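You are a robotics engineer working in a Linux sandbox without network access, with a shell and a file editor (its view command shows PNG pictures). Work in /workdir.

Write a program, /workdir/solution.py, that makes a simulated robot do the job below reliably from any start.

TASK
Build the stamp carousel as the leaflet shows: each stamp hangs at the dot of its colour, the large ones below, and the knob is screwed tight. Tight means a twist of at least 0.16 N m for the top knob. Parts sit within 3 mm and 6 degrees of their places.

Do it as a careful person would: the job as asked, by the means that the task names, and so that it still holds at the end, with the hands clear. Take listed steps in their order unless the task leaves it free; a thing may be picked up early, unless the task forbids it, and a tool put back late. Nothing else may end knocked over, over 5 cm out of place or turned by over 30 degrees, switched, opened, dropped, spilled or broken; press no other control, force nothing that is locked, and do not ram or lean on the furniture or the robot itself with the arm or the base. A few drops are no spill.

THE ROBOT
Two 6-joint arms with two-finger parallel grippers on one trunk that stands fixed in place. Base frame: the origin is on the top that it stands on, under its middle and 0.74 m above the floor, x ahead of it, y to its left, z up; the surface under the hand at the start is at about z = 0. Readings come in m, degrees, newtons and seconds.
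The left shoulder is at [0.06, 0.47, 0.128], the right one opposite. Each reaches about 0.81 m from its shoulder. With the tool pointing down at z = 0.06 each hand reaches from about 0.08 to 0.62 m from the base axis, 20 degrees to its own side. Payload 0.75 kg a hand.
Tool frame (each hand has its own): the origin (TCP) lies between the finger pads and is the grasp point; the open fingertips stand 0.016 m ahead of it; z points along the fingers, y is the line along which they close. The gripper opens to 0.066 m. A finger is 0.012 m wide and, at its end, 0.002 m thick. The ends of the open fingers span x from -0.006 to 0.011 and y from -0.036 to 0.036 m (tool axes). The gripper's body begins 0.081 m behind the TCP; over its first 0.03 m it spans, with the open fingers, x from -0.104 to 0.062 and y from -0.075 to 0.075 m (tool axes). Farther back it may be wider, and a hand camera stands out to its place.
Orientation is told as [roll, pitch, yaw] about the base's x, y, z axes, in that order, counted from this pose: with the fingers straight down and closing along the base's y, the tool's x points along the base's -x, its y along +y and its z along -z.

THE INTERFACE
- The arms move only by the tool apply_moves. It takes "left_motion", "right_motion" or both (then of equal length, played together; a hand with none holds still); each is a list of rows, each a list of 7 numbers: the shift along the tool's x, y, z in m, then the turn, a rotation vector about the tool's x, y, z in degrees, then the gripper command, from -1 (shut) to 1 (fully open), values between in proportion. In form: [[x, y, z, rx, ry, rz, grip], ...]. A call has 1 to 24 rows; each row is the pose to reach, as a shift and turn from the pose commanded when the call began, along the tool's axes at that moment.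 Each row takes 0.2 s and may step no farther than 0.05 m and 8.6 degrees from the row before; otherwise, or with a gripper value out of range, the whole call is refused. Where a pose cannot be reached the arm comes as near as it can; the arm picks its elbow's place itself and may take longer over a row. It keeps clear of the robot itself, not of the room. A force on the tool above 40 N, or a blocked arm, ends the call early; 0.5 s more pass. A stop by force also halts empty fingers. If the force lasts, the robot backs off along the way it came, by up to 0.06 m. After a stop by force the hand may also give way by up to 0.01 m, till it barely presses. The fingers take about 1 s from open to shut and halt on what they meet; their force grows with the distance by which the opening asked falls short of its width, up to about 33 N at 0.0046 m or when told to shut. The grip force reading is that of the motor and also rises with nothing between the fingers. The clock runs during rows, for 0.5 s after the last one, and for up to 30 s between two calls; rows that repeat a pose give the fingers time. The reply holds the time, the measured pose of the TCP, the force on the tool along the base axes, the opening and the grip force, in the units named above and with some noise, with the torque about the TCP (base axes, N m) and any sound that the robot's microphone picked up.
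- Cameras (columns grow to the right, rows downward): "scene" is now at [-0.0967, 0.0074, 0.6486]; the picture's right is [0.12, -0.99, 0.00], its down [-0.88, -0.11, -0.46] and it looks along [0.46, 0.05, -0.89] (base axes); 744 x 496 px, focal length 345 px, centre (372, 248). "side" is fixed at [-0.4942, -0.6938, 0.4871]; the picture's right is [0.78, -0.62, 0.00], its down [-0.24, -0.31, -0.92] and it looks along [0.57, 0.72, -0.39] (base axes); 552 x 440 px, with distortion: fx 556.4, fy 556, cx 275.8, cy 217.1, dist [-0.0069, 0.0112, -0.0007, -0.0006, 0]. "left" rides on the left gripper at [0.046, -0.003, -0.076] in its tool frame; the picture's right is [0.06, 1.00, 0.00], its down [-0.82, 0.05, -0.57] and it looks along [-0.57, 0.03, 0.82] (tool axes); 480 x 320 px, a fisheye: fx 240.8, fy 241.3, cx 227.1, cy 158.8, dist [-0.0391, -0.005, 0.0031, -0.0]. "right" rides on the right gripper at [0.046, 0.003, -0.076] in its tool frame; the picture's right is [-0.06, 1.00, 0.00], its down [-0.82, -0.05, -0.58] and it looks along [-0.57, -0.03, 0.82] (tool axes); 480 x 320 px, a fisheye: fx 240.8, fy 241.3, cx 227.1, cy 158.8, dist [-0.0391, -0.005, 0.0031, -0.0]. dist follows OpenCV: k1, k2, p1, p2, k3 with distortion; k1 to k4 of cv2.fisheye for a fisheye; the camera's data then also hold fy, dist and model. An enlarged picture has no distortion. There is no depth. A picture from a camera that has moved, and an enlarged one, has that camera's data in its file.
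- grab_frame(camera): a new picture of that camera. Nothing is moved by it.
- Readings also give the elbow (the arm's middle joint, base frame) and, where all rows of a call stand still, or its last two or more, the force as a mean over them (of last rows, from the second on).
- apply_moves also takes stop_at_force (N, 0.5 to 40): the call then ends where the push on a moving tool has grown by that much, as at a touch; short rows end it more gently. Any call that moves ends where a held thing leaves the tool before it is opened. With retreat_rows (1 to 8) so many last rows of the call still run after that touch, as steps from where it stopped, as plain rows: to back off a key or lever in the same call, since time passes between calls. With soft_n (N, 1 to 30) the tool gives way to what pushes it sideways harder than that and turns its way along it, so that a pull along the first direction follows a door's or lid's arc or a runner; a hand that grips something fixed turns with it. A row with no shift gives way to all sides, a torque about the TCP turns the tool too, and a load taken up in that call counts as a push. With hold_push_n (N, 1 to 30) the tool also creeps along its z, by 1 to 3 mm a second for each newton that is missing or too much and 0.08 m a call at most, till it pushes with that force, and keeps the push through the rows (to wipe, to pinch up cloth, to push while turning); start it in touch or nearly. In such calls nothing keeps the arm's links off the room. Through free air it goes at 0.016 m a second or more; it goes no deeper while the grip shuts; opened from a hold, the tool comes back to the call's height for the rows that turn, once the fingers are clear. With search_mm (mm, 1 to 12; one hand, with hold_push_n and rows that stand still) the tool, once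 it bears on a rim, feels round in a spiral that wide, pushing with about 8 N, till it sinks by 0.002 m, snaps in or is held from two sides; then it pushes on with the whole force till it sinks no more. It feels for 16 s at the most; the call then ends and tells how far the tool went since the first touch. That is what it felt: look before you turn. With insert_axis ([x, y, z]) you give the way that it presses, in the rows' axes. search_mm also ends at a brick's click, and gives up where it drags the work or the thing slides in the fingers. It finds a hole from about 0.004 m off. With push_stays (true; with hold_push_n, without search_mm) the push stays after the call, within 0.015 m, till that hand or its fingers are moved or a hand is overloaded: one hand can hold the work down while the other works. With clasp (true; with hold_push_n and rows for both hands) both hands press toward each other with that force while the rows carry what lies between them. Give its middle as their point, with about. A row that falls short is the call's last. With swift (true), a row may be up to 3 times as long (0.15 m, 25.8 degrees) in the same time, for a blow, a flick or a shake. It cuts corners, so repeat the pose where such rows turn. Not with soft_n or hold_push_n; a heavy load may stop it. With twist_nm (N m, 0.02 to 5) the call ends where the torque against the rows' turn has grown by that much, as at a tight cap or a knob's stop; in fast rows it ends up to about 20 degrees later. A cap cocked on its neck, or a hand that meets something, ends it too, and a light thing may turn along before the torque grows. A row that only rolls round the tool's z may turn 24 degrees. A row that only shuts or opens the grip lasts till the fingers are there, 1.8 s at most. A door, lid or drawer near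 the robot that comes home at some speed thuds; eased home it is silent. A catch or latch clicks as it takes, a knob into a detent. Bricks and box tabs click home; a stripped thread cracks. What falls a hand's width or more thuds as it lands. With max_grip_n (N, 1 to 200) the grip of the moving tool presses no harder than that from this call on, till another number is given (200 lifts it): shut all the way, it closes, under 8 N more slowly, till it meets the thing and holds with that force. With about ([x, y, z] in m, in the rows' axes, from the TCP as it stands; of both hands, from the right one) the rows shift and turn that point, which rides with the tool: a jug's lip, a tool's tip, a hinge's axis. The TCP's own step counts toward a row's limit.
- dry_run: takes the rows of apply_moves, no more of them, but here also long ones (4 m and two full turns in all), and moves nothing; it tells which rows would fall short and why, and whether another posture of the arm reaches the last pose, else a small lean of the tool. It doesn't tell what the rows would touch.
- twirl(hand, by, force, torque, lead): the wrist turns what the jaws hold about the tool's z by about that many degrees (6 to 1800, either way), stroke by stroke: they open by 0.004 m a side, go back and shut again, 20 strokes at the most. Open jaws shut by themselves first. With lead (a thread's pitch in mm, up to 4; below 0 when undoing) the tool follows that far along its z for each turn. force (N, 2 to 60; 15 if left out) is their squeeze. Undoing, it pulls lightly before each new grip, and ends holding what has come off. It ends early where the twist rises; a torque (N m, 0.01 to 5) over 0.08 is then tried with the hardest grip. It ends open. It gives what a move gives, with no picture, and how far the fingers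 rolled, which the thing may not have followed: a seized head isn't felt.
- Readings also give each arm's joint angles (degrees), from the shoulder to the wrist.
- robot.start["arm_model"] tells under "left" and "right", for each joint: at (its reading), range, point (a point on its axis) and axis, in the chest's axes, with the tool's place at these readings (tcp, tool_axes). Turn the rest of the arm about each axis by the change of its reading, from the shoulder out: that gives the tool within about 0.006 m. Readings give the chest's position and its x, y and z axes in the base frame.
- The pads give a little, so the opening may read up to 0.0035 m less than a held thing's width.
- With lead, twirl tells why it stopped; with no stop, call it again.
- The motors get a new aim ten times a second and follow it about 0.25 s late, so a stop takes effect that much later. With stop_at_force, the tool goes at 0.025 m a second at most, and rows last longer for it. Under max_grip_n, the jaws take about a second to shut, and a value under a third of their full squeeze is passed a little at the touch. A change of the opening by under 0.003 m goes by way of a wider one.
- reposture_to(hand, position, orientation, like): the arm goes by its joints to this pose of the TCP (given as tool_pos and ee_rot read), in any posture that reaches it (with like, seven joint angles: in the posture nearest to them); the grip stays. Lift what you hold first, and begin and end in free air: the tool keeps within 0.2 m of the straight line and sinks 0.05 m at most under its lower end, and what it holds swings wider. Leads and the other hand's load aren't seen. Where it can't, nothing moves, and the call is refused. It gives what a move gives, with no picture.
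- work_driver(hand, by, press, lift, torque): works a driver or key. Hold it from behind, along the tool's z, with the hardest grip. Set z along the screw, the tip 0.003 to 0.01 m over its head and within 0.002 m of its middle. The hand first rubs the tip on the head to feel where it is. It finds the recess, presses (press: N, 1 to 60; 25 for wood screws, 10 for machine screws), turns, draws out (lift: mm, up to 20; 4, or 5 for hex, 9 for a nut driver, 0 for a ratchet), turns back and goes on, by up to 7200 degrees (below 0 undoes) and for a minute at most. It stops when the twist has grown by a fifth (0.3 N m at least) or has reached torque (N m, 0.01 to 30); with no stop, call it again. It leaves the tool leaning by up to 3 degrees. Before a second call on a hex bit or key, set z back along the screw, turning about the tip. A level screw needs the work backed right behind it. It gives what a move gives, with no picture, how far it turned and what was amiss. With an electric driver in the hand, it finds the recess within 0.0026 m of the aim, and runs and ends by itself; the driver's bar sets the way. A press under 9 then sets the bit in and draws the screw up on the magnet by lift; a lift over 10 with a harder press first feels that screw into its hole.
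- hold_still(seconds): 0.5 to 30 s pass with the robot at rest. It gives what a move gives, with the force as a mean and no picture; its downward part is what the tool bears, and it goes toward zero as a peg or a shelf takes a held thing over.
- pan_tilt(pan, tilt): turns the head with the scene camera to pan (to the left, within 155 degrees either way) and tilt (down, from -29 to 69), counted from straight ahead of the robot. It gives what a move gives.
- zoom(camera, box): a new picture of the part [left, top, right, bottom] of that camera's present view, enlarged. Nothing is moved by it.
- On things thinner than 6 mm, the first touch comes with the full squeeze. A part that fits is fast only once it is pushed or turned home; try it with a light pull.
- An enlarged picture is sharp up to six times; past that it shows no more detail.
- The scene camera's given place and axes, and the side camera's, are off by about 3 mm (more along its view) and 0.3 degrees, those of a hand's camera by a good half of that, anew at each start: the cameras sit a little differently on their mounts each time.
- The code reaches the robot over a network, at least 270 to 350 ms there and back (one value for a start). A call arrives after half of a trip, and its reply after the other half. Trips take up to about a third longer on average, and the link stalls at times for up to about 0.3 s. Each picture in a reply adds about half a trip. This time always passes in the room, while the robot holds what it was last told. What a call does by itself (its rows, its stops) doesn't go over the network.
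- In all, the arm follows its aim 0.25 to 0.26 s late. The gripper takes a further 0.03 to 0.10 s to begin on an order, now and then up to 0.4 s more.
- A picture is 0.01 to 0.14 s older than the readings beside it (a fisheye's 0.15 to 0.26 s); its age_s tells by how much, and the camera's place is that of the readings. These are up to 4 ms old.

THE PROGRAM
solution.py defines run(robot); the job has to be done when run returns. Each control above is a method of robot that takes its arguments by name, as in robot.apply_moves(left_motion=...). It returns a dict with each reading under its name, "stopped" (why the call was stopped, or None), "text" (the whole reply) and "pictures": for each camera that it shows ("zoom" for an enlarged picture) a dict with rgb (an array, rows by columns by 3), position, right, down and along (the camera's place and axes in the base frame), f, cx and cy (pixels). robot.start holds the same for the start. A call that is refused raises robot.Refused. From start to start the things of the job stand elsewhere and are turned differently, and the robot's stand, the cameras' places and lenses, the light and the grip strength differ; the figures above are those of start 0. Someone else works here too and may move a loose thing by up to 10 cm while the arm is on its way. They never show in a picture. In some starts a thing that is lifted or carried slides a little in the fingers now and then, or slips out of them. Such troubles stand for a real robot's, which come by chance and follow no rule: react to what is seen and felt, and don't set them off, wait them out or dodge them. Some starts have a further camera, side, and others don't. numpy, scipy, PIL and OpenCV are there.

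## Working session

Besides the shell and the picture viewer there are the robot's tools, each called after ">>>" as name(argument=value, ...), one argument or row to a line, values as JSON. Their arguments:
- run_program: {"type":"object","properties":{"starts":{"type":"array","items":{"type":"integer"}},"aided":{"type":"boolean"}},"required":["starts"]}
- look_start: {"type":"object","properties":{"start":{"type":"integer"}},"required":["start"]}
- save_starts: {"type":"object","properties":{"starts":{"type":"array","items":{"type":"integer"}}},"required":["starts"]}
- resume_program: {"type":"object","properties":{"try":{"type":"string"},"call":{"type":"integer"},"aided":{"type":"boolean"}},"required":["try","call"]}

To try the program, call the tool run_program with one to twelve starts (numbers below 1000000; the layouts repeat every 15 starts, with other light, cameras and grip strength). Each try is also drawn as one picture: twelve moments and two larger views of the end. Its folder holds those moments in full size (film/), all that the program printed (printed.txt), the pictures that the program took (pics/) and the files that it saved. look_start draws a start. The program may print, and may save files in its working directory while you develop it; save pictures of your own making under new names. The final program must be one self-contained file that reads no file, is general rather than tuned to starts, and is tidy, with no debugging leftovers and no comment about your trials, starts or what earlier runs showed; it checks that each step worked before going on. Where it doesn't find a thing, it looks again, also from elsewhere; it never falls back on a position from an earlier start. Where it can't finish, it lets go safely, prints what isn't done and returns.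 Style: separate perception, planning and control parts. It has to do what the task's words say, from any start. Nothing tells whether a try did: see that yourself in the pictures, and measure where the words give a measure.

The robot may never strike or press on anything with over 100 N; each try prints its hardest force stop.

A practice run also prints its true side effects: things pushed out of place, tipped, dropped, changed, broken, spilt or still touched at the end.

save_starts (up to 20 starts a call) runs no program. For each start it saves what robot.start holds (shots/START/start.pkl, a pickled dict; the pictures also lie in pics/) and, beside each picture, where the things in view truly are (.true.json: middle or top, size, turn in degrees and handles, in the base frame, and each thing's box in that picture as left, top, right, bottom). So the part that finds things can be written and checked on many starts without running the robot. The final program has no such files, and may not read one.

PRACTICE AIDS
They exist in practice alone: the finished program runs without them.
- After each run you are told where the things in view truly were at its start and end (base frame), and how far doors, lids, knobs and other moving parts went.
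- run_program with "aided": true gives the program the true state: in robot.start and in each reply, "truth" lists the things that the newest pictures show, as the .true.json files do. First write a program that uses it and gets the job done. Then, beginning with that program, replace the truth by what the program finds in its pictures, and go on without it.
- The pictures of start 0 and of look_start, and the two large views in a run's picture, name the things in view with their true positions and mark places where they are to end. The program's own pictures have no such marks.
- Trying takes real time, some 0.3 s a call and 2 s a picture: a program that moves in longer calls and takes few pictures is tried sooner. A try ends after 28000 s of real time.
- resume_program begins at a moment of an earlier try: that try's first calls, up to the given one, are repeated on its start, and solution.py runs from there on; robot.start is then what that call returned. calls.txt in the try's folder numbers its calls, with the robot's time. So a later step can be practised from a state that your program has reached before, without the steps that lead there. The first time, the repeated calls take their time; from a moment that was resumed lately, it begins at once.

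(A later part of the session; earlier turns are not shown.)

View /workdir/pics/a.png

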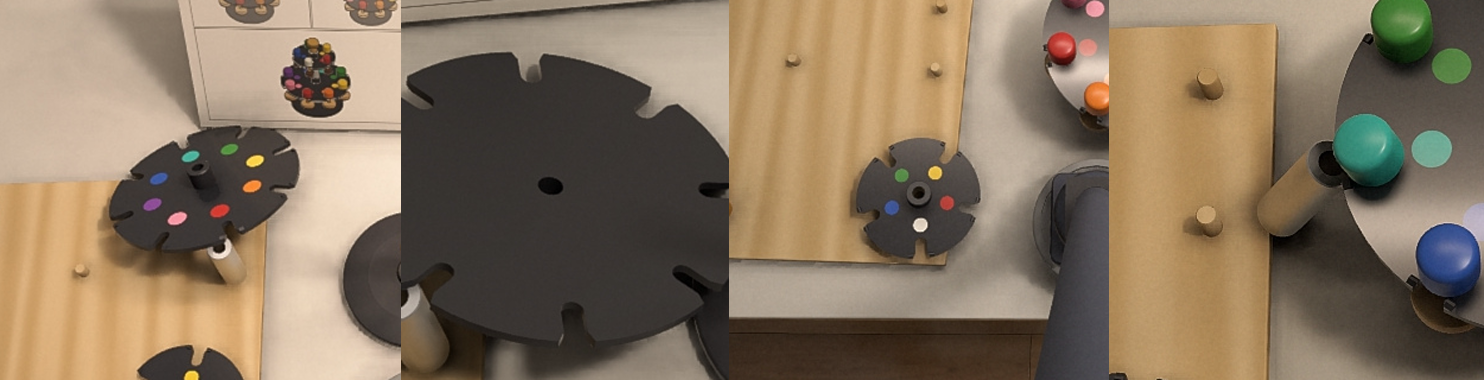

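```bash
cd /workdir && wc -l src/*.py && cat src/10_geometry.py src/20_chain.py src/30_shapes.py
```

```text
   138 src/10_geometry.py
    51 src/20_chain.py
   211 src/30_shapes.py
   150 src/35_parts.py
   230 src/40_views.py
   164 src/45_belief.py
   371 src/50_survey.py
   273 src/60_planning.py
   168 src/70_arm.py
   200 src/75_handling.py
   302 src/80_steps.py
   107 src/90_job.py
  2365 total
import itertools
import re
from contextlib import contextmanager, suppress
from dataclasses import dataclass
from functools import cache, partial

import cv2
import numpy as np
from scipy.linalg import block_diag
from scipy.optimize import linear_sum_assignment
from scipy.spatial.transform import Rotation

# =============================================================================
# Geometry
# =============================================================================

MM = 1e-3
DEG = np.pi / 180
UP = np.array([0.0, 0.0, 1.0])
TOOL_DOWN = np.diag([-1.0, 1.0, -1.0])
norm = np.linalg.norm


def unit(v):
    v = np.asarray(v, float)
    return v / np.maximum(norm(v, axis=-1, keepdims=True), 1e-12)


def skew(v):
    return np.array([[0, -v[2], v[1]], [v[2], 0, -v[0]], [-v[1], v[0], 0]])


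def turn(v):
    """Rotation matrix of a rotation vector."""
    angle = norm(v)
    if angle < 1e-12:
        return np.eye(3)
    k = skew(np.asarray(v) / angle)
    return np.eye(3) + np.sin(angle) * k + (1 - np.cos(angle)) * k @ k


def rotvec(R):
    return Rotation.from_matrix(R).as_rotvec()


def swing(a, b):
    """Rotation vector of the shortest turn that takes direction a to b."""
    c = np.cross(a, b)
    return unit(c) * np.arctan2(norm(c), np.dot(a, b))


def wrap(angle):
    return (angle + np.pi) % (2 * np.pi) - np.pi


def heading(angle):
    return np.array([np.cos(angle), np.sin(angle), 0.0])


def bearing(v):
    return float(np.arctan2(v[1], v[0]))


def flat(v):
    return np.asarray(v) * [1, 1, 0]


def leaning(towards, lean):
    """Tool axes with level jaws and the fingers leaning from straight down to a bearing."""
    return turn(UP * towards) @ turn([0, -lean, 0]) @ TOOL_DOWN


def spread(shift, angle):
    """Covariance of a pose from standard deviations in mm and degrees."""
    return np.diag(np.r_[np.ones(3) * shift * MM, np.ones(3) * angle * DEG] ** 2)


class Pose:
    """A rigid placement: position p and axes R."""

    def __init__(self, p=(0, 0, 0), R=None):
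        self.p = np.array(p, float)
        self.R = np.eye(3) if R is None else np.array(R, float)

    def __call__(self, points):
        return np.asarray(points) @ self.R.T + self.p

    def __matmul__(self, other):
        return Pose(self(other.p), self.R @ other.R)

    def __add__(self, shift):
        return Pose(self.p + shift, self.R)

    def inv(self):
        return Pose(-self.R.T @ self.p, self.R.T)

    def moved(self, step):
        """This pose after a shift and a turn about its origin, both in outer axes."""
        return Pose(self.p + step[:3], turn(step[3:]) @ self.R)

    def step_to(self, other):
        return np.r_[other.p - self.p, rotvec(other.R @ self.R.T)]

    def turned(self, v, about):
        R = turn(v)
        return Pose(about + R @ (self.p - about), R @ self.R)

    def towards(self, other, pitch, angle):
        """Even steps along the straight way to another pose, that one included."""
        step = self.step_to(other)
        count = int(max(norm(step[:3]) / pitch, norm(step[3:]) / angle)) + 1
        return [self.moved(step * (k + 1) / count) for k in range(count)]

    @property
    def axis(self):
        return self.R[:, 2]

    @property
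    def tilt(self):
        return float(np.arccos(np.clip(self.R[2, 2], -1, 1)))

    @property
    def yaw(self):
        return bearing(self.R[:, 0])


def carry_twist(origin, to):
    """Matrix that restates a small shift and turn about one point as one about another."""
    A = np.eye(6)
    A[:3, 3:] = -skew(np.asarray(to) - origin)
    return A


def turn_twist(R):
    """Matrix that restates a small shift and turn in outer axes."""
    return block_diag(R, R)


class Chain:
    """Kinematics of one arm: waist, shoulder, elbow, forearm roll, wrist bend and wrist roll."""

    def __init__(self, start, hand):
        model = start["arm_model"][hand]
        shoulder, elbow, wrist = (np.array(model["point"][k]) for k in (1, 3, 5))
        self.shoulder = shoulder + start["chest position"]
        self.upper, self.fore = norm(elbow - shoulder), norm(wrist - elbow)
        self.hand = norm(model["tcp"] - wrist)
        ahead = np.cross(model["axis"][1], UP)
        self.crook = (np.arctan2((elbow - shoulder) @ ahead, (elbow - shoulder)[2])
                      - model["at"][1] * DEG)
        self.limits = np.array(model["range"])[[0, 1, 3, 4, 5, 6]] * DEG

    def links(self, q):
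        """The tool's pose, and each joint's axis with a point on it."""
        waist = turn(UP * q[0])
        elbow = self.shoulder + self.upper * waist @ turn([0, q[1] + self.crook, 0])[:, 2]
        fore = waist @ turn([0, q[1] + q[2], 0]) @ turn(UP * q[3])
        wrist = elbow + self.fore * fore[:, 2]
        R = fore @ turn([0, q[4], 0]) @ turn(UP * q[5])
        axes = np.array([UP, waist[:, 1], waist[:, 1], fore[:, 2], fore[:, 1], R[:, 2]])
        points = np.array([self.shoulder, self.shoulder, elbow, wrist, wrist, wrist])
        return Pose(wrist + self.hand * R[:, 2], R), axes, points

    def pose(self, q):
        return self.links(q)[0]

    def jacobian(self, q):
        pose, axes, points = self.links(q)
        return np.vstack([np.cross(axes, pose.p - points).T, axes.T])

    def joints(self, pose):
        """Joint angles for a pose, with the elbow up and the wrist bent forwards."""
        d = pose.p - self.hand * pose.axis - self.shoulder
        a, b, c = self.upper, self.fore, norm(d)
        lift = np.arccos(np.clip((a * a + c * c - b * b) / (2 * a * c), -1, 1))
        bend = np.arccos(np.clip((c * c - a * a - b * b) / (2 * a * b), -1, 1))
        q = [bearing(d), np.arctan2(norm(d[:2]), d[2]) - lift - self.crook, bend + self.crook]
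        W = (turn(UP * q[0]) @ turn([0, q[1] + q[2], 0])).T @ pose.R
        return np.array([*q, np.arctan2(W[1, 2], W[0, 2]), np.arccos(np.clip(W[2, 2], -1, 1)),
                         np.arctan2(W[2, 1], -W[2, 0])])

    def loads(self, q):
        """Roughly the torque of the arm's own weight on each joint, in N m."""
        pose, axes, points = self.links(q)
        weights = [(6.0, points[2], 1), (8.0, points[3], 2), (3.4, pose.p, 5)]
        return np.array([sum(axes[j] @ np.cross(at - points[j], -w * UP)
                             for w, at, last in weights if j <= last) for j in range(6)])


# =============================================================================
# Perception: shapes and the edges that they show
# =============================================================================


def beyond(*excess):
    """Distance from a solid, given how far points lie outside it in square directions."""
    excess = np.array(excess)
    return norm(np.maximum(excess, 0), axis=0) + np.minimum(excess.max(0), 0)


def cylinder_gap(points, radius, low, high):
    return beyond(np.hypot(points[:, 0], points[:, 1]) - radius,
                  np.maximum(low - points[:, 2], points[:, 2] - high))


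class Piece:
    """A piece of a shape; by default it shows, hides and fills nothing."""

    skin = np.zeros((0, 3))

    def edges(self, eye):
        """Points of the outline as seen from eye, and the outline's direction at them."""
        return np.zeros((2, 0, 3))

    def hides(self, points, eye):
        """Which points lie behind this piece."""
        return np.zeros(len(points), bool)

    def gap(self, points):
        """How far points are from this piece."""
        return np.full(len(points), np.inf)


class Lathe(Piece):
    """A convex turned solid about z, from its (radius, height) profile in mm, bottom to top."""

    def __init__(self, profile, pitch=1.2):
        self.r, self.z = np.array(profile, float).T * MM
        self.pitch, self.middle = pitch * MM, UP * (self.z[0] + self.z[-1]) / 2
        levels = np.linspace(self.z[0], self.z[-1], 2 + int(np.ptp(self.z) / (15 * MM)))
        self.skin = np.vstack([ring(self.r.max() / MM, z / MM, pitch=8).points for z in levels])

    def gap(self, points):
        return cylinder_gap(points, self.r.max(), self.z[0], self.z[-1])

    def edges(self, eye):
        r = np.r_[0, self.r, 0]
        z = np.r_[self.z[0], self.z, self.z[-1]]
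        nr, nz = np.diff(z), -np.diff(r)
        reach = np.maximum(nr * np.hypot(eye[0], eye[1]), 1e-12)
        half = np.arccos(np.clip((nr * r[:-1] + nz * (z[:-1] - eye[2])) / reach, -1, 1))
        r, z, half = np.repeat(self.r, 2), np.repeat(self.z, 2), np.repeat(half, 2)[1:-1]
        along = np.r_[0, np.cumsum(norm([np.diff(r), np.diff(z), r[1:] * np.diff(half)], axis=0))]
        count = max(4, int(along[-1] / self.pitch))
        at = (np.arange(count) + 0.5) * along[-1] / count
        at = at[np.sin(np.interp(at, along, half)) > 1e-6]

        def trace(s, side):
            angle = bearing(eye) + side * np.interp(s, along, half)
            radius = np.interp(s, along, r)
            return np.c_[radius * np.cos(angle), radius * np.sin(angle), np.interp(s, along, z)]

        points = [trace(at, side) for side in (1, -1)]
        ways = [side * (trace(at + 1e-4, side) - trace(at - 1e-4, side)) for side in (1, -1)]
        return np.vstack(points), unit(np.vstack(ways))

    def hides(self, points, eye, margin=0.4 * MM):
        d = eye - points
        dz = np.where(np.abs(d[:, 2]) < 1e-9, 1e-9, d[:, 2])
        a, b = (self.z[0] - points[:, 2]) / dz, (self.z[-1] - points[:, 2]) / dz
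        first, last = np.maximum(np.minimum(a, b), 0), np.minimum(np.maximum(a, b), 1)
        nearest = -(points[:, :2] * d[:, :2]).sum(1) / np.maximum((d[:, :2] ** 2).sum(1), 1e-12)
        tries = [nearest] + [(z - points[:, 2]) / dz for z in self.z]
        q = points + np.clip(tries, first, np.maximum(first, last))[..., None] * d
        inside = np.hypot(q[..., 0], q[..., 1]) < np.interp(q[..., 2], self.z, self.r) + margin
        return inside.any(0) & (last > first + 1e-4)


class Curve(Piece):
    """A fixed edge, such as a printed dot or the mouth of a bore, seen from its +z side."""

    def __init__(self, points, ways):
        self.points, self.ways = points, unit(ways)

    def edges(self, eye):
        if unit(eye - self.points[0])[2] < 0.08:
            return self.points[:0], self.ways[:0]
        return self.points, self.ways


def ring(radius, z, centre=(0, 0), pitch=1.2):
    angle = np.linspace(0, 2 * np.pi, max(12, int(2 * np.pi * radius / pitch)), endpoint=False)
    c, s = np.cos(angle), np.sin(angle)
    return Curve(np.c_[centre[0] + radius * c, centre[1] + radius * s, 0 * c + z] * MM,
                 np.c_[-s, c, 0 * c])


def polyline(corners, pitch=1.2):
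    """Evenly spaced points and directions along corners given in mm."""
    points, ways = [], []
    for a, b in itertools.pairwise(np.array(corners, float)):
        count = max(1, round(norm(b - a) / pitch))
        points += [a + (b - a) * (k + 0.5) / count for k in range(count)]
        ways += [b - a] * count
    return np.array(points) * MM, unit(ways)


class Plate(Piece):
    """The slotted disc of a wheel."""

    def __init__(self, radius, slots, seat, thick, half_slot, flare, half_mouth):
        self.radius, self.slots, self.seat = radius * MM, slots, seat * MM
        self.thick, self.half_slot = thick * MM, half_slot * MM
        mouth = np.sqrt(radius ** 2 - half_mouth ** 2)
        corners = [(mouth, -half_mouth), (radius - flare, -half_slot)]
        corners += [(seat - half_slot * np.sin(a), -half_slot * np.cos(a))
                    for a in np.linspace(0, np.pi, 11)]
        corners += [(radius - flare, half_slot)]
        start = np.arcsin(half_mouth / radius)
        corners += [(radius * np.cos(a), radius * np.sin(a))
                    for a in np.linspace(start, 2 * np.pi / slots - start, 25)]
        points, ways = polyline([(x, y, thick) for x, y in corners], 1.6)
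        turns = [turn(UP * 2 * np.pi * k / slots) for k in range(slots)]
        self.points = np.vstack([points @ R.T for R in turns])
        self.ways = np.vstack([ways @ R.T for R in turns])
        self.skin = np.vstack([ring(r, 0, pitch=10).points for r in np.arange(radius, 15, -12)])

    def gap(self, points):
        return cylinder_gap(points, self.radius, 0, self.thick)

    def edges(self, eye):
        """The upper edge where the side wall is out of sight, and both edges where it shows."""
        facing = (np.cross(self.ways, UP) * unit(eye - self.points)).sum(1)
        lower = self.points - UP * self.thick
        upper_seen = (facing < 0) | (facing > 0.35)
        lower_seen = (facing >= 0) & ~self.hides(lower, eye)
        return (np.vstack([self.points[upper_seen], lower[lower_seen]]),
                np.vstack([self.ways[upper_seen], self.ways[lower_seen]]))

    def hides(self, points, eye):
        d = eye - points
        hidden = np.zeros(len(points), bool)
        for z in (0, self.thick):
            t = (z - points[:, 2]) / np.where(np.abs(d[:, 2]) < 1e-9, 1e-9, d[:, 2])
            q = points + t[:, None] * d
            r = np.hypot(q[:, 0], q[:, 1])
            angle = wrap(np.arctan2(q[:, 1], q[:, 0]) * self.slots) / self.slots
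            in_slot = np.hypot(np.minimum(r * np.cos(angle) - self.seat, 0),
                               r * np.sin(angle)) < self.half_slot
            near_mouth = (r > self.radius - 6 * MM) & (np.abs(r * np.sin(angle)) < 7 * MM)
            hidden |= (t > 1e-4) & (t < 1) & (r < self.radius) & ~in_slot & ~near_mouth
        return hidden


class Box(Piece):
    """A block between two corners given in mm."""

    def __init__(self, low, high):
        self.low, self.high = np.minimum(low, high) * MM, np.maximum(low, high) * MM
        ticks = [np.linspace(a, b, 2 + int((b - a) / (16 * MM)))
                 for a, b in zip(self.low, self.high)]
        lattice = np.array(list(itertools.product(*ticks)))
        self.skin = lattice[self.gap(lattice) > -1e-6]

    def gap(self, points):
        return beyond(*np.maximum(self.low - points, points - self.high).T)

    def hides(self, points, eye):
        a, b = ((side - points) / (eye - points + 1e-12) for side in (self.low, self.high))
        return np.maximum(np.minimum(a, b).max(1), 1e-3) < np.minimum(np.maximum(a, b).min(1), 1)


class Shape:
    """A rigid thing made of named pieces that hide one another."""

    def __init__(self, **pieces):
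        self.pieces = pieces
        self.skin = np.vstack([piece.skin for piece in pieces.values()])
        self.middle = (self.skin.min(0) + self.skin.max(0)) / 2
        self.size = norm(self.skin - self.middle, axis=1).max()

    def gap(self, points):
        return np.min([piece.gap(points) for piece in self.pieces.values()], axis=0)

    def edges(self, eye):
        """Visible edge points, their directions and the names of their pieces."""
        found = [(name, *piece.edges(eye)) for name, piece in self.pieces.items()]
        points = np.vstack([f[1] for f in found])
        ways = np.vstack([f[2] for f in found])
        names = np.concatenate([np.full(len(f[1]), f[0], object) for f in found])
        seen = np.ones(len(points), bool)
        for name, piece in self.pieces.items():
            seen &= (names == name) | ~piece.hides(points, eye)
        return points[seen], ways[seen], names[seen]

    def hides(self, points, eye):
        return np.any([piece.hides(points, eye) for piece in self.pieces.values()], axis=0)


def gaps(points, solids, horizon=0.04):
    """How far each point is from the nearest of some (shape, pose), up to the horizon."""
    least = np.full(len(points), horizon)
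    for shape, pose in solids:
        apart = points - pose(shape.middle)
        near = np.einsum("ij,ij->i", apart, apart) < (shape.size + horizon) ** 2
        if near.any():
            least[near] = np.minimum(least[near], shape.gap(pose.inv()(points[near])))
    return least
```

```bash
cd /workdir && cat src/35_parts.py src/60_planning.py
```

```text
def dome(radius, z, flat_radius, top):
    return [(flat_radius + (radius - flat_radius) * np.cos(a), z + (top - z) * np.sin(a))
            for a in np.linspace(0, np.pi / 2, 5)]


def stamp_shape(head, base):
    return Shape(body=Lathe([(head - 0.7, 33), (head, 34), *dome(head, 47.6, head - 4.2, 52.1),
                             (0.1, 53)]),
                 neck=Lathe([(4, 13.8), (4, 33)]),
                 base=Lathe([(base, 3), (base, 10.8), (base - 1.4, 11.9), (4, 13.8)]),
                 sole=Lathe([(base - 1, 0), (base - 1, 3)]))


def sleeve_shape(length):
    return Shape(body=Lathe([(9.4, 0), (9.9, 0.5), (9.9, length - 0.5), (9.4, length)]),
                 bore=ring(5.15, length))


def wheel_shape(radius, slots, seat, dot_circle, dot):
    dots = {f"dot{k}": ring(dot, 4, dot_circle * heading(2 * np.pi * k / slots), 1.6)
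            for k in range(slots)}
    return Shape(plate=Plate(radius, slots, seat, 4, 4.55, 5.3, 6.75),
                 hub=Lathe([(9.75, 4), (9.75, 20)]), bore=ring(5.15, 20), **dots)


def leaflet_shape():
    """The sheet, known by its lower edge, its plan view and its drawings of the foot."""
    angles = np.linspace(0, 2 * np.pi, 25)
    ovals = [np.c_[x + a * np.cos(angles), y + b * np.sin(angles), 0 * angles]
             for x, y, a, b in ((49.5, -100.5, 34, 34), (204, 152, 13.5, 21), (204, 50.5, 13.5, 21))]
    points, ways = zip(polyline([(4, -210, 0), (4, 210, 0)], 9), *(polyline(o, 4) for o in ovals))
    return Shape(sheet=Box((0, -212, -40), (305, 212, -1)),
                 drawing=Curve(np.vstack(points), np.vstack(ways)))


def hand_shape(width):
    """The gripper at an opening, in the tool's frame."""
    pieces = dict(rail=Box((-30, -75, -115), (30, 75, -72)),
                  wrist=Box((-35, -35, -200), (35, 35, -115)),
                  camera=Box((30, -22, -120), (62, 22, -70)),
                  bracket=Box((-75, -23, -140), (-30, 23, -112)),
                  bracket_end=Box((-104, -23, -135), (-75, 23, -96)))
    for side, (tip, root) in itertools.product((1, -1), itertools.pairwise(range(0, 90, 11))):
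        pieces[f"finger {side} {tip}"] = Box(
            (-0.36 * root, side * (width / 2 / MM + 0.1 * tip), 16 - root),
            (7.5 + 0.2 * root, side * (width / 2 / MM + 0.44 * root), 16 - tip))
    return Shape(**pieces)


def upright(*yaws):
    return [Pose(R=turn(UP * yaw * DEG)) for yaw in yaws or (0,)]


def lying(height, dip, span=360):
    """Stances of a round part on its side, its origin at height mm, its top end dip degrees down."""
    return [yaw @ Pose(UP * height * MM, turn([0, (90 + dip) * DEG, 0]))
            for yaw in upright(*range(0, span, 12))]


PAINTS = {"red": (0.82, 0.22, 0.2), "orange": (1.0, 0.55, 0.2), "yellow": (1.0, 0.86, 0.24),
          "green": (0.27, 0.6, 0.25), "teal": (0.25, 0.78, 0.76), "blue": (0.22, 0.38, 0.8),
          "purple": (0.52, 0.31, 0.71), "pink": (0.98, 0.6, 0.74), "white": (1.0, 1.0, 1.0),
          "brass": (0.66, 0.47, 0.19), "silver": (0.67, 0.59, 0.47), "wood": (0.92, 0.76, 0.48)}


@dataclass(eq=False)
class Kind:
    """A sort of part. Lengths in mm, leans of the fingers in degrees."""

    name: str
    shape: Shape
    stances: list
    toppled: list = ()
    colours: tuple = (None,)
    seat: float = 0
    grip_height: float = 0
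    grip_width: float = 0
    leans: tuple = ()
    pinch: tuple = (2.4, 0, 10.5)
    reversible: bool = False

    @property
    def pad(self):
        """The point of the tool at which the part's handle is held."""
        return np.array(self.pinch) * MM


LARGE_STAMP = Kind("large stamp", stamp_shape(11.55, 16), upright(), lying(17.3, 7.1),
                   ("red", "orange", "yellow", "green", "teal", "blue", "purple", "pink"),
                   seat=40.5, grip_height=43.5, grip_width=22.8, leans=(10, 0, -12))
SMALL_STAMP = Kind("small stamp", stamp_shape(8.55, 10), upright(), lying(10.5, 2.5),
                   ("white", "red", "yellow", "green", "blue"),
                   seat=118.5, grip_height=43.5, grip_width=16.8, leans=(10, 0, -12))
SHORT_SLEEVE = Kind("short sleeve", sleeve_shape(48), upright(), lying(9.9, 0, 180), ("brass",),
                    seat=22, grip_height=38, grip_width=19.8, leans=(32,), reversible=True)
LONG_SLEEVE = Kind("long sleeve", sleeve_shape(58), upright(), lying(9.9, 0, 180), ("silver",),
                   seat=90, grip_height=44, grip_width=19.8, leans=(28,), reversible=True)
LARGE_WHEEL = Kind("large wheel", wheel_shape(82, 8, 66.75, 46.2, 7.55), upright(*range(0, 45, 3)),
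                   seat=70, grip_height=14, grip_width=19.5, leans=(25, 20))
SMALL_WHEEL = Kind("small wheel", wheel_shape(50, 5, 37.75, 23.2, 5.55), upright(*range(0, 72, 6)),
                   seat=148, grip_height=14, grip_width=19.5, leans=(20,))
KNOB = Kind("knob",
            Shape(stem=Lathe([(8.4, 0), (8.9, 0.5), (8.9, 13.4)]),
                  body=Lathe([(9.4, 13.4), (13.8, 17.5), *dome(13.8, 26.1, 10.6, 30.4), (0.1, 31)])),
            upright(), lying(13.8, 0) + lying(8.6, -15.6), ("brass",),
            seat=174, grip_height=23, grip_width=27.6, leans=(0, 12, -10, 20),
            pinch=(0, 0, 3))
FOOT = Kind("foot",
            Shape(disc=Lathe([(62, 0), (62, 7.6), (60.5, 9.1), (40, 14), (16, 18)], 3),
                  collar=Lathe([(16, 18), (14, 22)], 2),
                  post=Lathe([(5, 22), (5, 168), (4, 169)], 2),
                  thread=Lathe([(4, 169), (4, 180), (3, 181)], 0.6),
                  tip=ring(3, 181, pitch=0.6)),
            upright())
LEAFLET = Kind("leaflet", leaflet_shape(),
               [yaw @ Pose(R=turn([0, -59.5 * DEG, 0])) for yaw in upright(*range(-14, 15, 2))])
POST_TOP = 181 * MM
BOARD_TOP = 8 * MM
HEAD_BOTTOM = 33 * MM
PEG = Shape(peg=Lathe([(4.5, 0), (4.5, 10)]))
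MAST = [(Shape(base=Lathe([(53, 0), (53, 50)]), joint=Lathe([(48, 50), (48, 108)])), Pose()),
        (Shape(pole=Lathe([(22, 0), (22, 400)])), Pose([0, 0, 0.1], turn([0, -16 * DEG, 0])))]


class Fingers:
    """Both fingers at an opening, in the tool's frame, as their hand's camera sees them."""

    CORNERS = np.array([(-22.3, 5.79, -42), (-1.42, -0.05, 15.67), (6.07, 0, 15.71),
                        (8.36, 1.45, 16), (16, 18.26, -22)])
    middle, size = np.zeros(3), 0.2

    def __init__(self, width):
        self.sides = [(self.CORNERS + [0, width / 2 / MM, 0]) * [1, side, 1] for side in (1, -1)]

    def edges(self, eye):
        lines = [polyline(part, 1.5) for c in self.sides for part in (c[:3], c[3:])]
        points = np.vstack([line[0] for line in lines])
        return points, np.vstack([line[1] for line in lines]), np.full(len(points), "finger")

    def hides(self, points, eye):
        hidden = np.zeros(len(points), bool)
        for corners in self.sides:
            c = corners * MM - eye
            walls = unit(np.cross(c[[0, 1, 3]], c[[1, 2, 4]]))
            walls *= np.sign(walls @ (c[0] + c[4]))[:, None]
            hidden |= (unit(points - eye) @ walls.T > -0.012).all(1)
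        return hidden & ((np.abs(points[:, 1]) > self.sides[0][2, 1] * MM - 2 * MM)
                         | (points[:, 2] > 0.01) | (points[:, 0] < 0))


# =============================================================================
# Planning: grasps, routes and the order of the stamps
# =============================================================================

HOVER = UP * 0.03
UNFIT = 10.0
OPEN_WIDTH = 0.066
FINGERTIPS = np.array([3, 0, 12]) * MM


def opening_for(width):
    return min(width + 15 * MM, OPEN_WIDTH)


def carrying(hold, place, towards):
    """The tool's pose that has a part, held at hold, at a place, with the hand facing towards."""
    stood = hold.inv()
    spin = towards - bearing(np.cross(stood.R[:, 1], UP))
    return Pose(place.p, turn(swing(UP, place.axis)) @ turn(UP * spin)) @ stood


def joint_steps(chain, a, b, pitch, angle):
    """Even steps from joint angles a to b, that one included."""
    count = int(max(norm(chain.pose(a).p - chain.pose(b).p) / pitch, abs(b - a).max() / angle)) + 1
    return [a + (b - a) * (k + 1) / count for k in range(count)]


class Planner:
    """Weighs poses and ways of one hand among the things as they now stand.

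    A cost near 0 is comfortable; from UNFIT on, something would be hit or is out of reach.
    """

    ROOM_BEHIND = {"left": 0.165, "right": 0.27}
    BASE = Shape(plinth=Lathe([(104, 0), (104, 85)]), shoulder=Lathe([(77, 85), (77, 150)]),
                 motors=Lathe([(62, 150), (62, 180)]))

    def __init__(self, world, hand, width=None, load=None, hold=None, ignoring=(), margin=0.012):
        self.tool, self.margin = world.tools[hand], margin
        self.chain, self.room = self.tool.chain, self.ROOM_BEHIND[hand]
        self.solids = world.solids([self.tool, load, *ignoring])
        self.hand = hand_shape(width or self.tool.width).skin
        self.skin = self.hand
        if load is not None:
            self.hold = hold or load.local
            self.skin = np.vstack([self.hand, self.hold(load.shape.skin)])

    def facing(self, point):
        return bearing(point - self.chain.shoulder)

    def strain(self, q):
        """The cost of nearing joint limits, a straight joint, the room behind or a barred posture."""
        slack = np.r_[np.minimum(q - self.chain.limits[:, 0], self.chain.limits[:, 1] - q),
                      q[4] - 10 * DEG, q[2] - self.chain.crook - 14 * DEG,
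                      [norm(q - barred) - 2.5 * DEG for barred in self.tool.barred]] / (5 * DEG)
        behind = self.chain.upper * np.sin(-q[1]) * abs(np.sin(q[0]))
        return (np.maximum(1 - np.r_[slack, (self.room - behind) / 0.02 + 0.5], 0) ** 2).sum()

    def costs(self, path):
        """The cost of each of some joint angles."""
        points = np.vstack([self.tool.pose_at(q)(self.skin) for q in path])
        gap = np.minimum(gaps(points, self.solids), 3 * points[:, 2] + 0.6 * self.margin)
        gap = gap.reshape(len(path), -1).min(1)
        read = np.vstack([self.chain.pose(q)(self.hand) for q in path]) - flat(self.chain.shoulder)
        own = self.BASE.gap(read).reshape(len(path), -1).min(1)
        return UNFIT * (np.maximum(1 - gap / self.margin, 0) ** 2
                        + np.maximum(0.7 - own / 0.014, 0) ** 2 + [self.strain(q) for q in path])

    def cost(self, *poses):
        """The cost of taking some poses, with a small liking for an unrolled wrist."""
        path = [self.tool.joints(pose) for pose in poses]
        return self.costs(path).max() + 0.5 * path[0][3] ** 2 + 0.3 * path[0][5] ** 2

    def best_facing(self, *places):
        """The cost and the bearing with which the hand best has its load at some places."""
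        bearings = self.facing(places[0].p) + np.arange(-120, 121, 15) * DEG
        return min((self.cost(*(carrying(self.hold, place, towards) for place in places)), towards)
                   for towards in bearings)

    def best_goal(self, goals):
        """The cost, bearing and point that suit best to stand the load at one of some goals."""
        best = (np.inf, None, None)
        for dislike, point in sorted(goals, key=lambda goal: goal[0]):
            if dislike + 0.3 < best[0]:
                cost, towards = self.best_facing(Pose(point + UP * 2 * MM), Pose(point + HOVER))
                best = min(best, (cost + dislike, towards, point), key=lambda choice: choice[0])
        return best

    def route(self, goal):
        """Joint angles at the corners of the cheapest way to a pose, over what stands between."""
        def lifted(pose):
            out = unit(flat(pose.p - self.chain.shoulder))
            shifts = [UP * rise + out * away for rise in (0.025, 0.05, 0.08, 0.12, 0.18)
                      for away in (0, 0.04, -0.05)]
            return [self.tool.joints(pose + shift) for shift in [0 * UP, *shifts]]

        def length(a, b):
            return norm(self.chain.pose(a).p - self.chain.pose(b).p)

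        def leg(a, b):
            costs = self.costs(joint_steps(self.chain, a, b, 0.011, 6 * DEG))
            return length(a, b) + 0.1 * costs.sum()

        ups, downs = lifted(self.tool.pose), lifted(goal)
        start, end = ups[0], downs[0]
        ups = [(leg(start, q), q) for q in ups]
        downs = [(leg(end, q), q) for q in downs]
        best, least = None, np.inf
        for (first, a), (last, b) in sorted(itertools.product(ups, downs),
                                            key=lambda pair: pair[0][0] + pair[1][0]):
            if first + last + length(a, b) < least:
                cost = first + last + leg(a, b)
                if cost < least:
                    best, least = [a, b, end], cost
        return best


@dataclass
class Grasp:
    """A way to take a part: the tool's pose, the width between the jaws, and the way off."""

    dislike: float
    pose: Pose
    width: float
    way_off: np.ndarray

    @property
    def poised(self):
        return self.pose + self.way_off


def standing_grasps(part, facing, leans):
    """Ways to take a standing part by its handle."""
    lean_to, kind = turn(swing(UP, part.pose.axis)), part.kind
    for (rank, lean), yaw in itertools.product(enumerate(leans), range(-135, 136, 15)):
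        R = lean_to @ leaning(facing + yaw * DEG, lean * DEG)
        for dislike, pad in ((0, kind.pad), (1.2, kind.pad + [3 * MM, 0, 0])):
            yield Grasp(dislike + 0.15 * rank, Pose(part.handle - R @ pad, R),
                        kind.grip_width * MM, HOVER)


def low_grasps(point, width, towards, leans, dislike=0):
    """Grasps at a point just above the table, with the fingers leaning to a bearing."""
    for (rank, lean), side in itertools.product(enumerate(leans), (1, -1)):
        R = leaning(towards + np.pi * (side < 0), side * lean * DEG)
        yield Grasp(dislike + 0.15 * rank, Pose(point - R @ FINGERTIPS, R), width, -0.035 * R[:, 2])


def righting_grasps(kind, pose):
    """Ways to take a part that lies at a pose such that it can be stood up."""
    return low_grasps(pose(UP * kind.grip_height * MM), kind.grip_width * MM, bearing(-pose.axis),
                      (42, 52, 34, 26))


def shifting_grasps(part):
    """Ways to take a lying part across a thick piece or by its ends, only to lay it elsewhere."""
    towards, leans = bearing(part.pose.axis), (0, 20, -20, 35, -35, 50, -50)
    for name, piece in part.shape.pieces.items():
        if name in ("body", "base"):
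            yield from low_grasps(part.pose(piece.middle), 2 * piece.r.max(), towards, leans)
    yield from low_grasps(part.middle, 2 * part.shape.middle[2], towards + np.pi / 2, leans, 2)


def plan_grasp(world, hands, part, leans=(), goals=None):
    """The best (hand, grasp) to take a part, or None.

    Goals are (dislike, point); the part must then be fit to be stood at one of them.
    """
    tools, options, onward = list(world.tools.values()), [], {}

    @cache
    def planner(hand, width):
        return Planner(world, hand, opening_for(width), ignoring=[part, *tools], margin=0.008)

    for hand in hands:
        facing = bearing(part.handle - world.tools[hand].chain.shoulder)
        grasps = (standing_grasps(part, facing, leans) if part.standing else
                  righting_grasps(part.kind, part.pose) if goals else shifting_grasps(part))
        options += [(g.dislike + planner(hand, g.width).cost(g.pose, g.poised), hand, g)
                    for g in grasps]
    best, least = None, UNFIT
    for cost, hand, grasp in sorted(options, key=lambda option: option[0]):
        hold = grasp.pose.inv() @ part.pose
        alike = (hand, *hold.p.round(3))
        if cost < least and goals and alike not in onward:
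            laden = Planner(world, hand, opening_for(grasp.width), part, hold, tools)
            onward[alike] = laden.best_goal(goals)[0]
        if cost + onward.get(alike, 0) < least:
            best, least = (hand, grasp), cost + onward.get(alike, 0)
    return best


def resting_place(world, part, opening, spots):
    """The pose in which to put down a held part: standing, or else lying fit to be righted."""
    laden = Planner(world, part.parent.hand, opening, part)
    spots = [(dislike + norm(spot - part.pose.p), spot) for dislike, spot in spots]
    cost, towards, spot = laden.best_goal(spots)
    if cost < UNFIT or part.standing:
        return carrying(part.local, Pose(spot), towards) @ part.local
    bare = Planner(world, part.parent.hand, opening_for(part.kind.grip_width * MM), ignoring=[part])
    places = []
    for (dislike, spot), yaw in itertools.product(spots, upright(*range(0, 360, 30))):
        skin = yaw(part.skin)
        place = yaw @ part.pose + (spot - flat(yaw(part.middle)) - UP * skin[:, 2].min())
        pose, again = place @ part.local.inv(), next(righting_grasps(part.kind, place))
        places.append((dislike + laden.cost(pose, pose + HOVER)
                       + bare.cost(again.pose, again.poised), place))
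    return min(places, key=lambda choice: choice[0])[1]


def lookouts(world, hand, point):
    """Poses from which a hand's camera sees a point on the table from different sides."""
    planner = Planner(world, hand, margin=0.025)
    for side in (0, 50, -50):
        towards = planner.facing(point) + side * DEG
        poses = (Pose(flat(point) - back * heading(towards) + UP * height, leaning(towards, 0))
                 for back, height in ((0.06, 0.1), (0.1, 0.11), (0.1, 0.17), (0.12, 0.23)))
        yield from itertools.islice((pose for pose in poses if planner.cost(pose) < 3), 1)


class Hanging:
    """Plans how a hand brings stamps to a wheel, turning it from one slot to the next."""

    ARC = 55 * DEG
    RAISED = 9 * MM

    def __init__(self, world, hand, wheel):
        self.world, self.wheel = world, wheel
        self.station = bearing(world.tools[hand].chain.shoulder - wheel.pose.p)
        base = wheel.stamps[0].shape.pieces["base"].r.max()
        self.outside = wheel.plate.radius + base + 8 * MM

    def angle(self, stamp):
        """How far a stamp's slot is turned from the side that faces the arm."""
        return wrap(bearing(self.wheel.pose.R @ self.wheel.slot(stamp)) - self.station)

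    def place(self, angle, radius, raised=RAISED):
        """A stamp's pose at an angle and radius, raised above the height at which it hangs."""
        level = Pose(self.wheel.pose.p, turn(swing(UP, self.wheel.pose.axis)))
        return level @ Pose(radius * heading(self.station + angle)
                            + UP * (self.wheel.plate.thick - HEAD_BOTTOM + raised))

    def entry_costs(self, stamp):
        """The cost of bringing a stamp up to its slot, as a function of that slot's angle."""
        solids = self.world.solids([stamp, self.wheel, *self.world.tools.values(),
                                    *(other for other in self.wheel.stamps if other.fitted)])
        angles = np.linspace(-1.3, 1.3, 29) * self.ARC
        least = [gaps(np.vstack([self.place(angle, radius)(stamp.shape.skin)
                                 for radius in (self.outside, self.wheel.plate.radius)]),
                      solids).min() for angle in angles]
        costs = UNFIT * np.maximum(1 - (np.array(least) - 0.003) / 0.009, 0) ** 2 + angles ** 2
        return lambda angle: np.interp(wrap(angle), angles, costs, *[UNFIT + abs(wrap(angle))] * 2)

    def next_stamp(self, stamps):
        """The cost of the stamp whose slot stands best, and that stamp."""
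        return min(((self.entry_costs(stamp)(self.angle(stamp)), stamp) for stamp in stamps),
                   key=lambda choice: choice[0])

    def crank(self, stamp):
        """The hung stamp by which best to turn the wheel for another stamp's slot, if any."""
        wanted = np.sign(self.angle(stamp)) * 0.5 * self.ARC
        hung = [other for other in self.wheel.stamps
                if other.fitted and abs(self.angle(other)) < 2 * self.ARC]
        return min(hung, key=lambda other: abs(self.angle(other) - wanted), default=None)

    def release_angle(self, stamp, later):
        """The angle to which to turn a stamp's slot so that one of the later ones stands well."""
        now = self.angle(stamp)
        slots = [(self.entry_costs(other), self.angle(other) - now) for other in later]
        return min(np.linspace(-self.ARC, self.ARC, 45), key=lambda angle: angle ** 2 + min(
            (cost(apart + angle) for cost, apart in slots), default=9 * (angle - now) ** 2))
```

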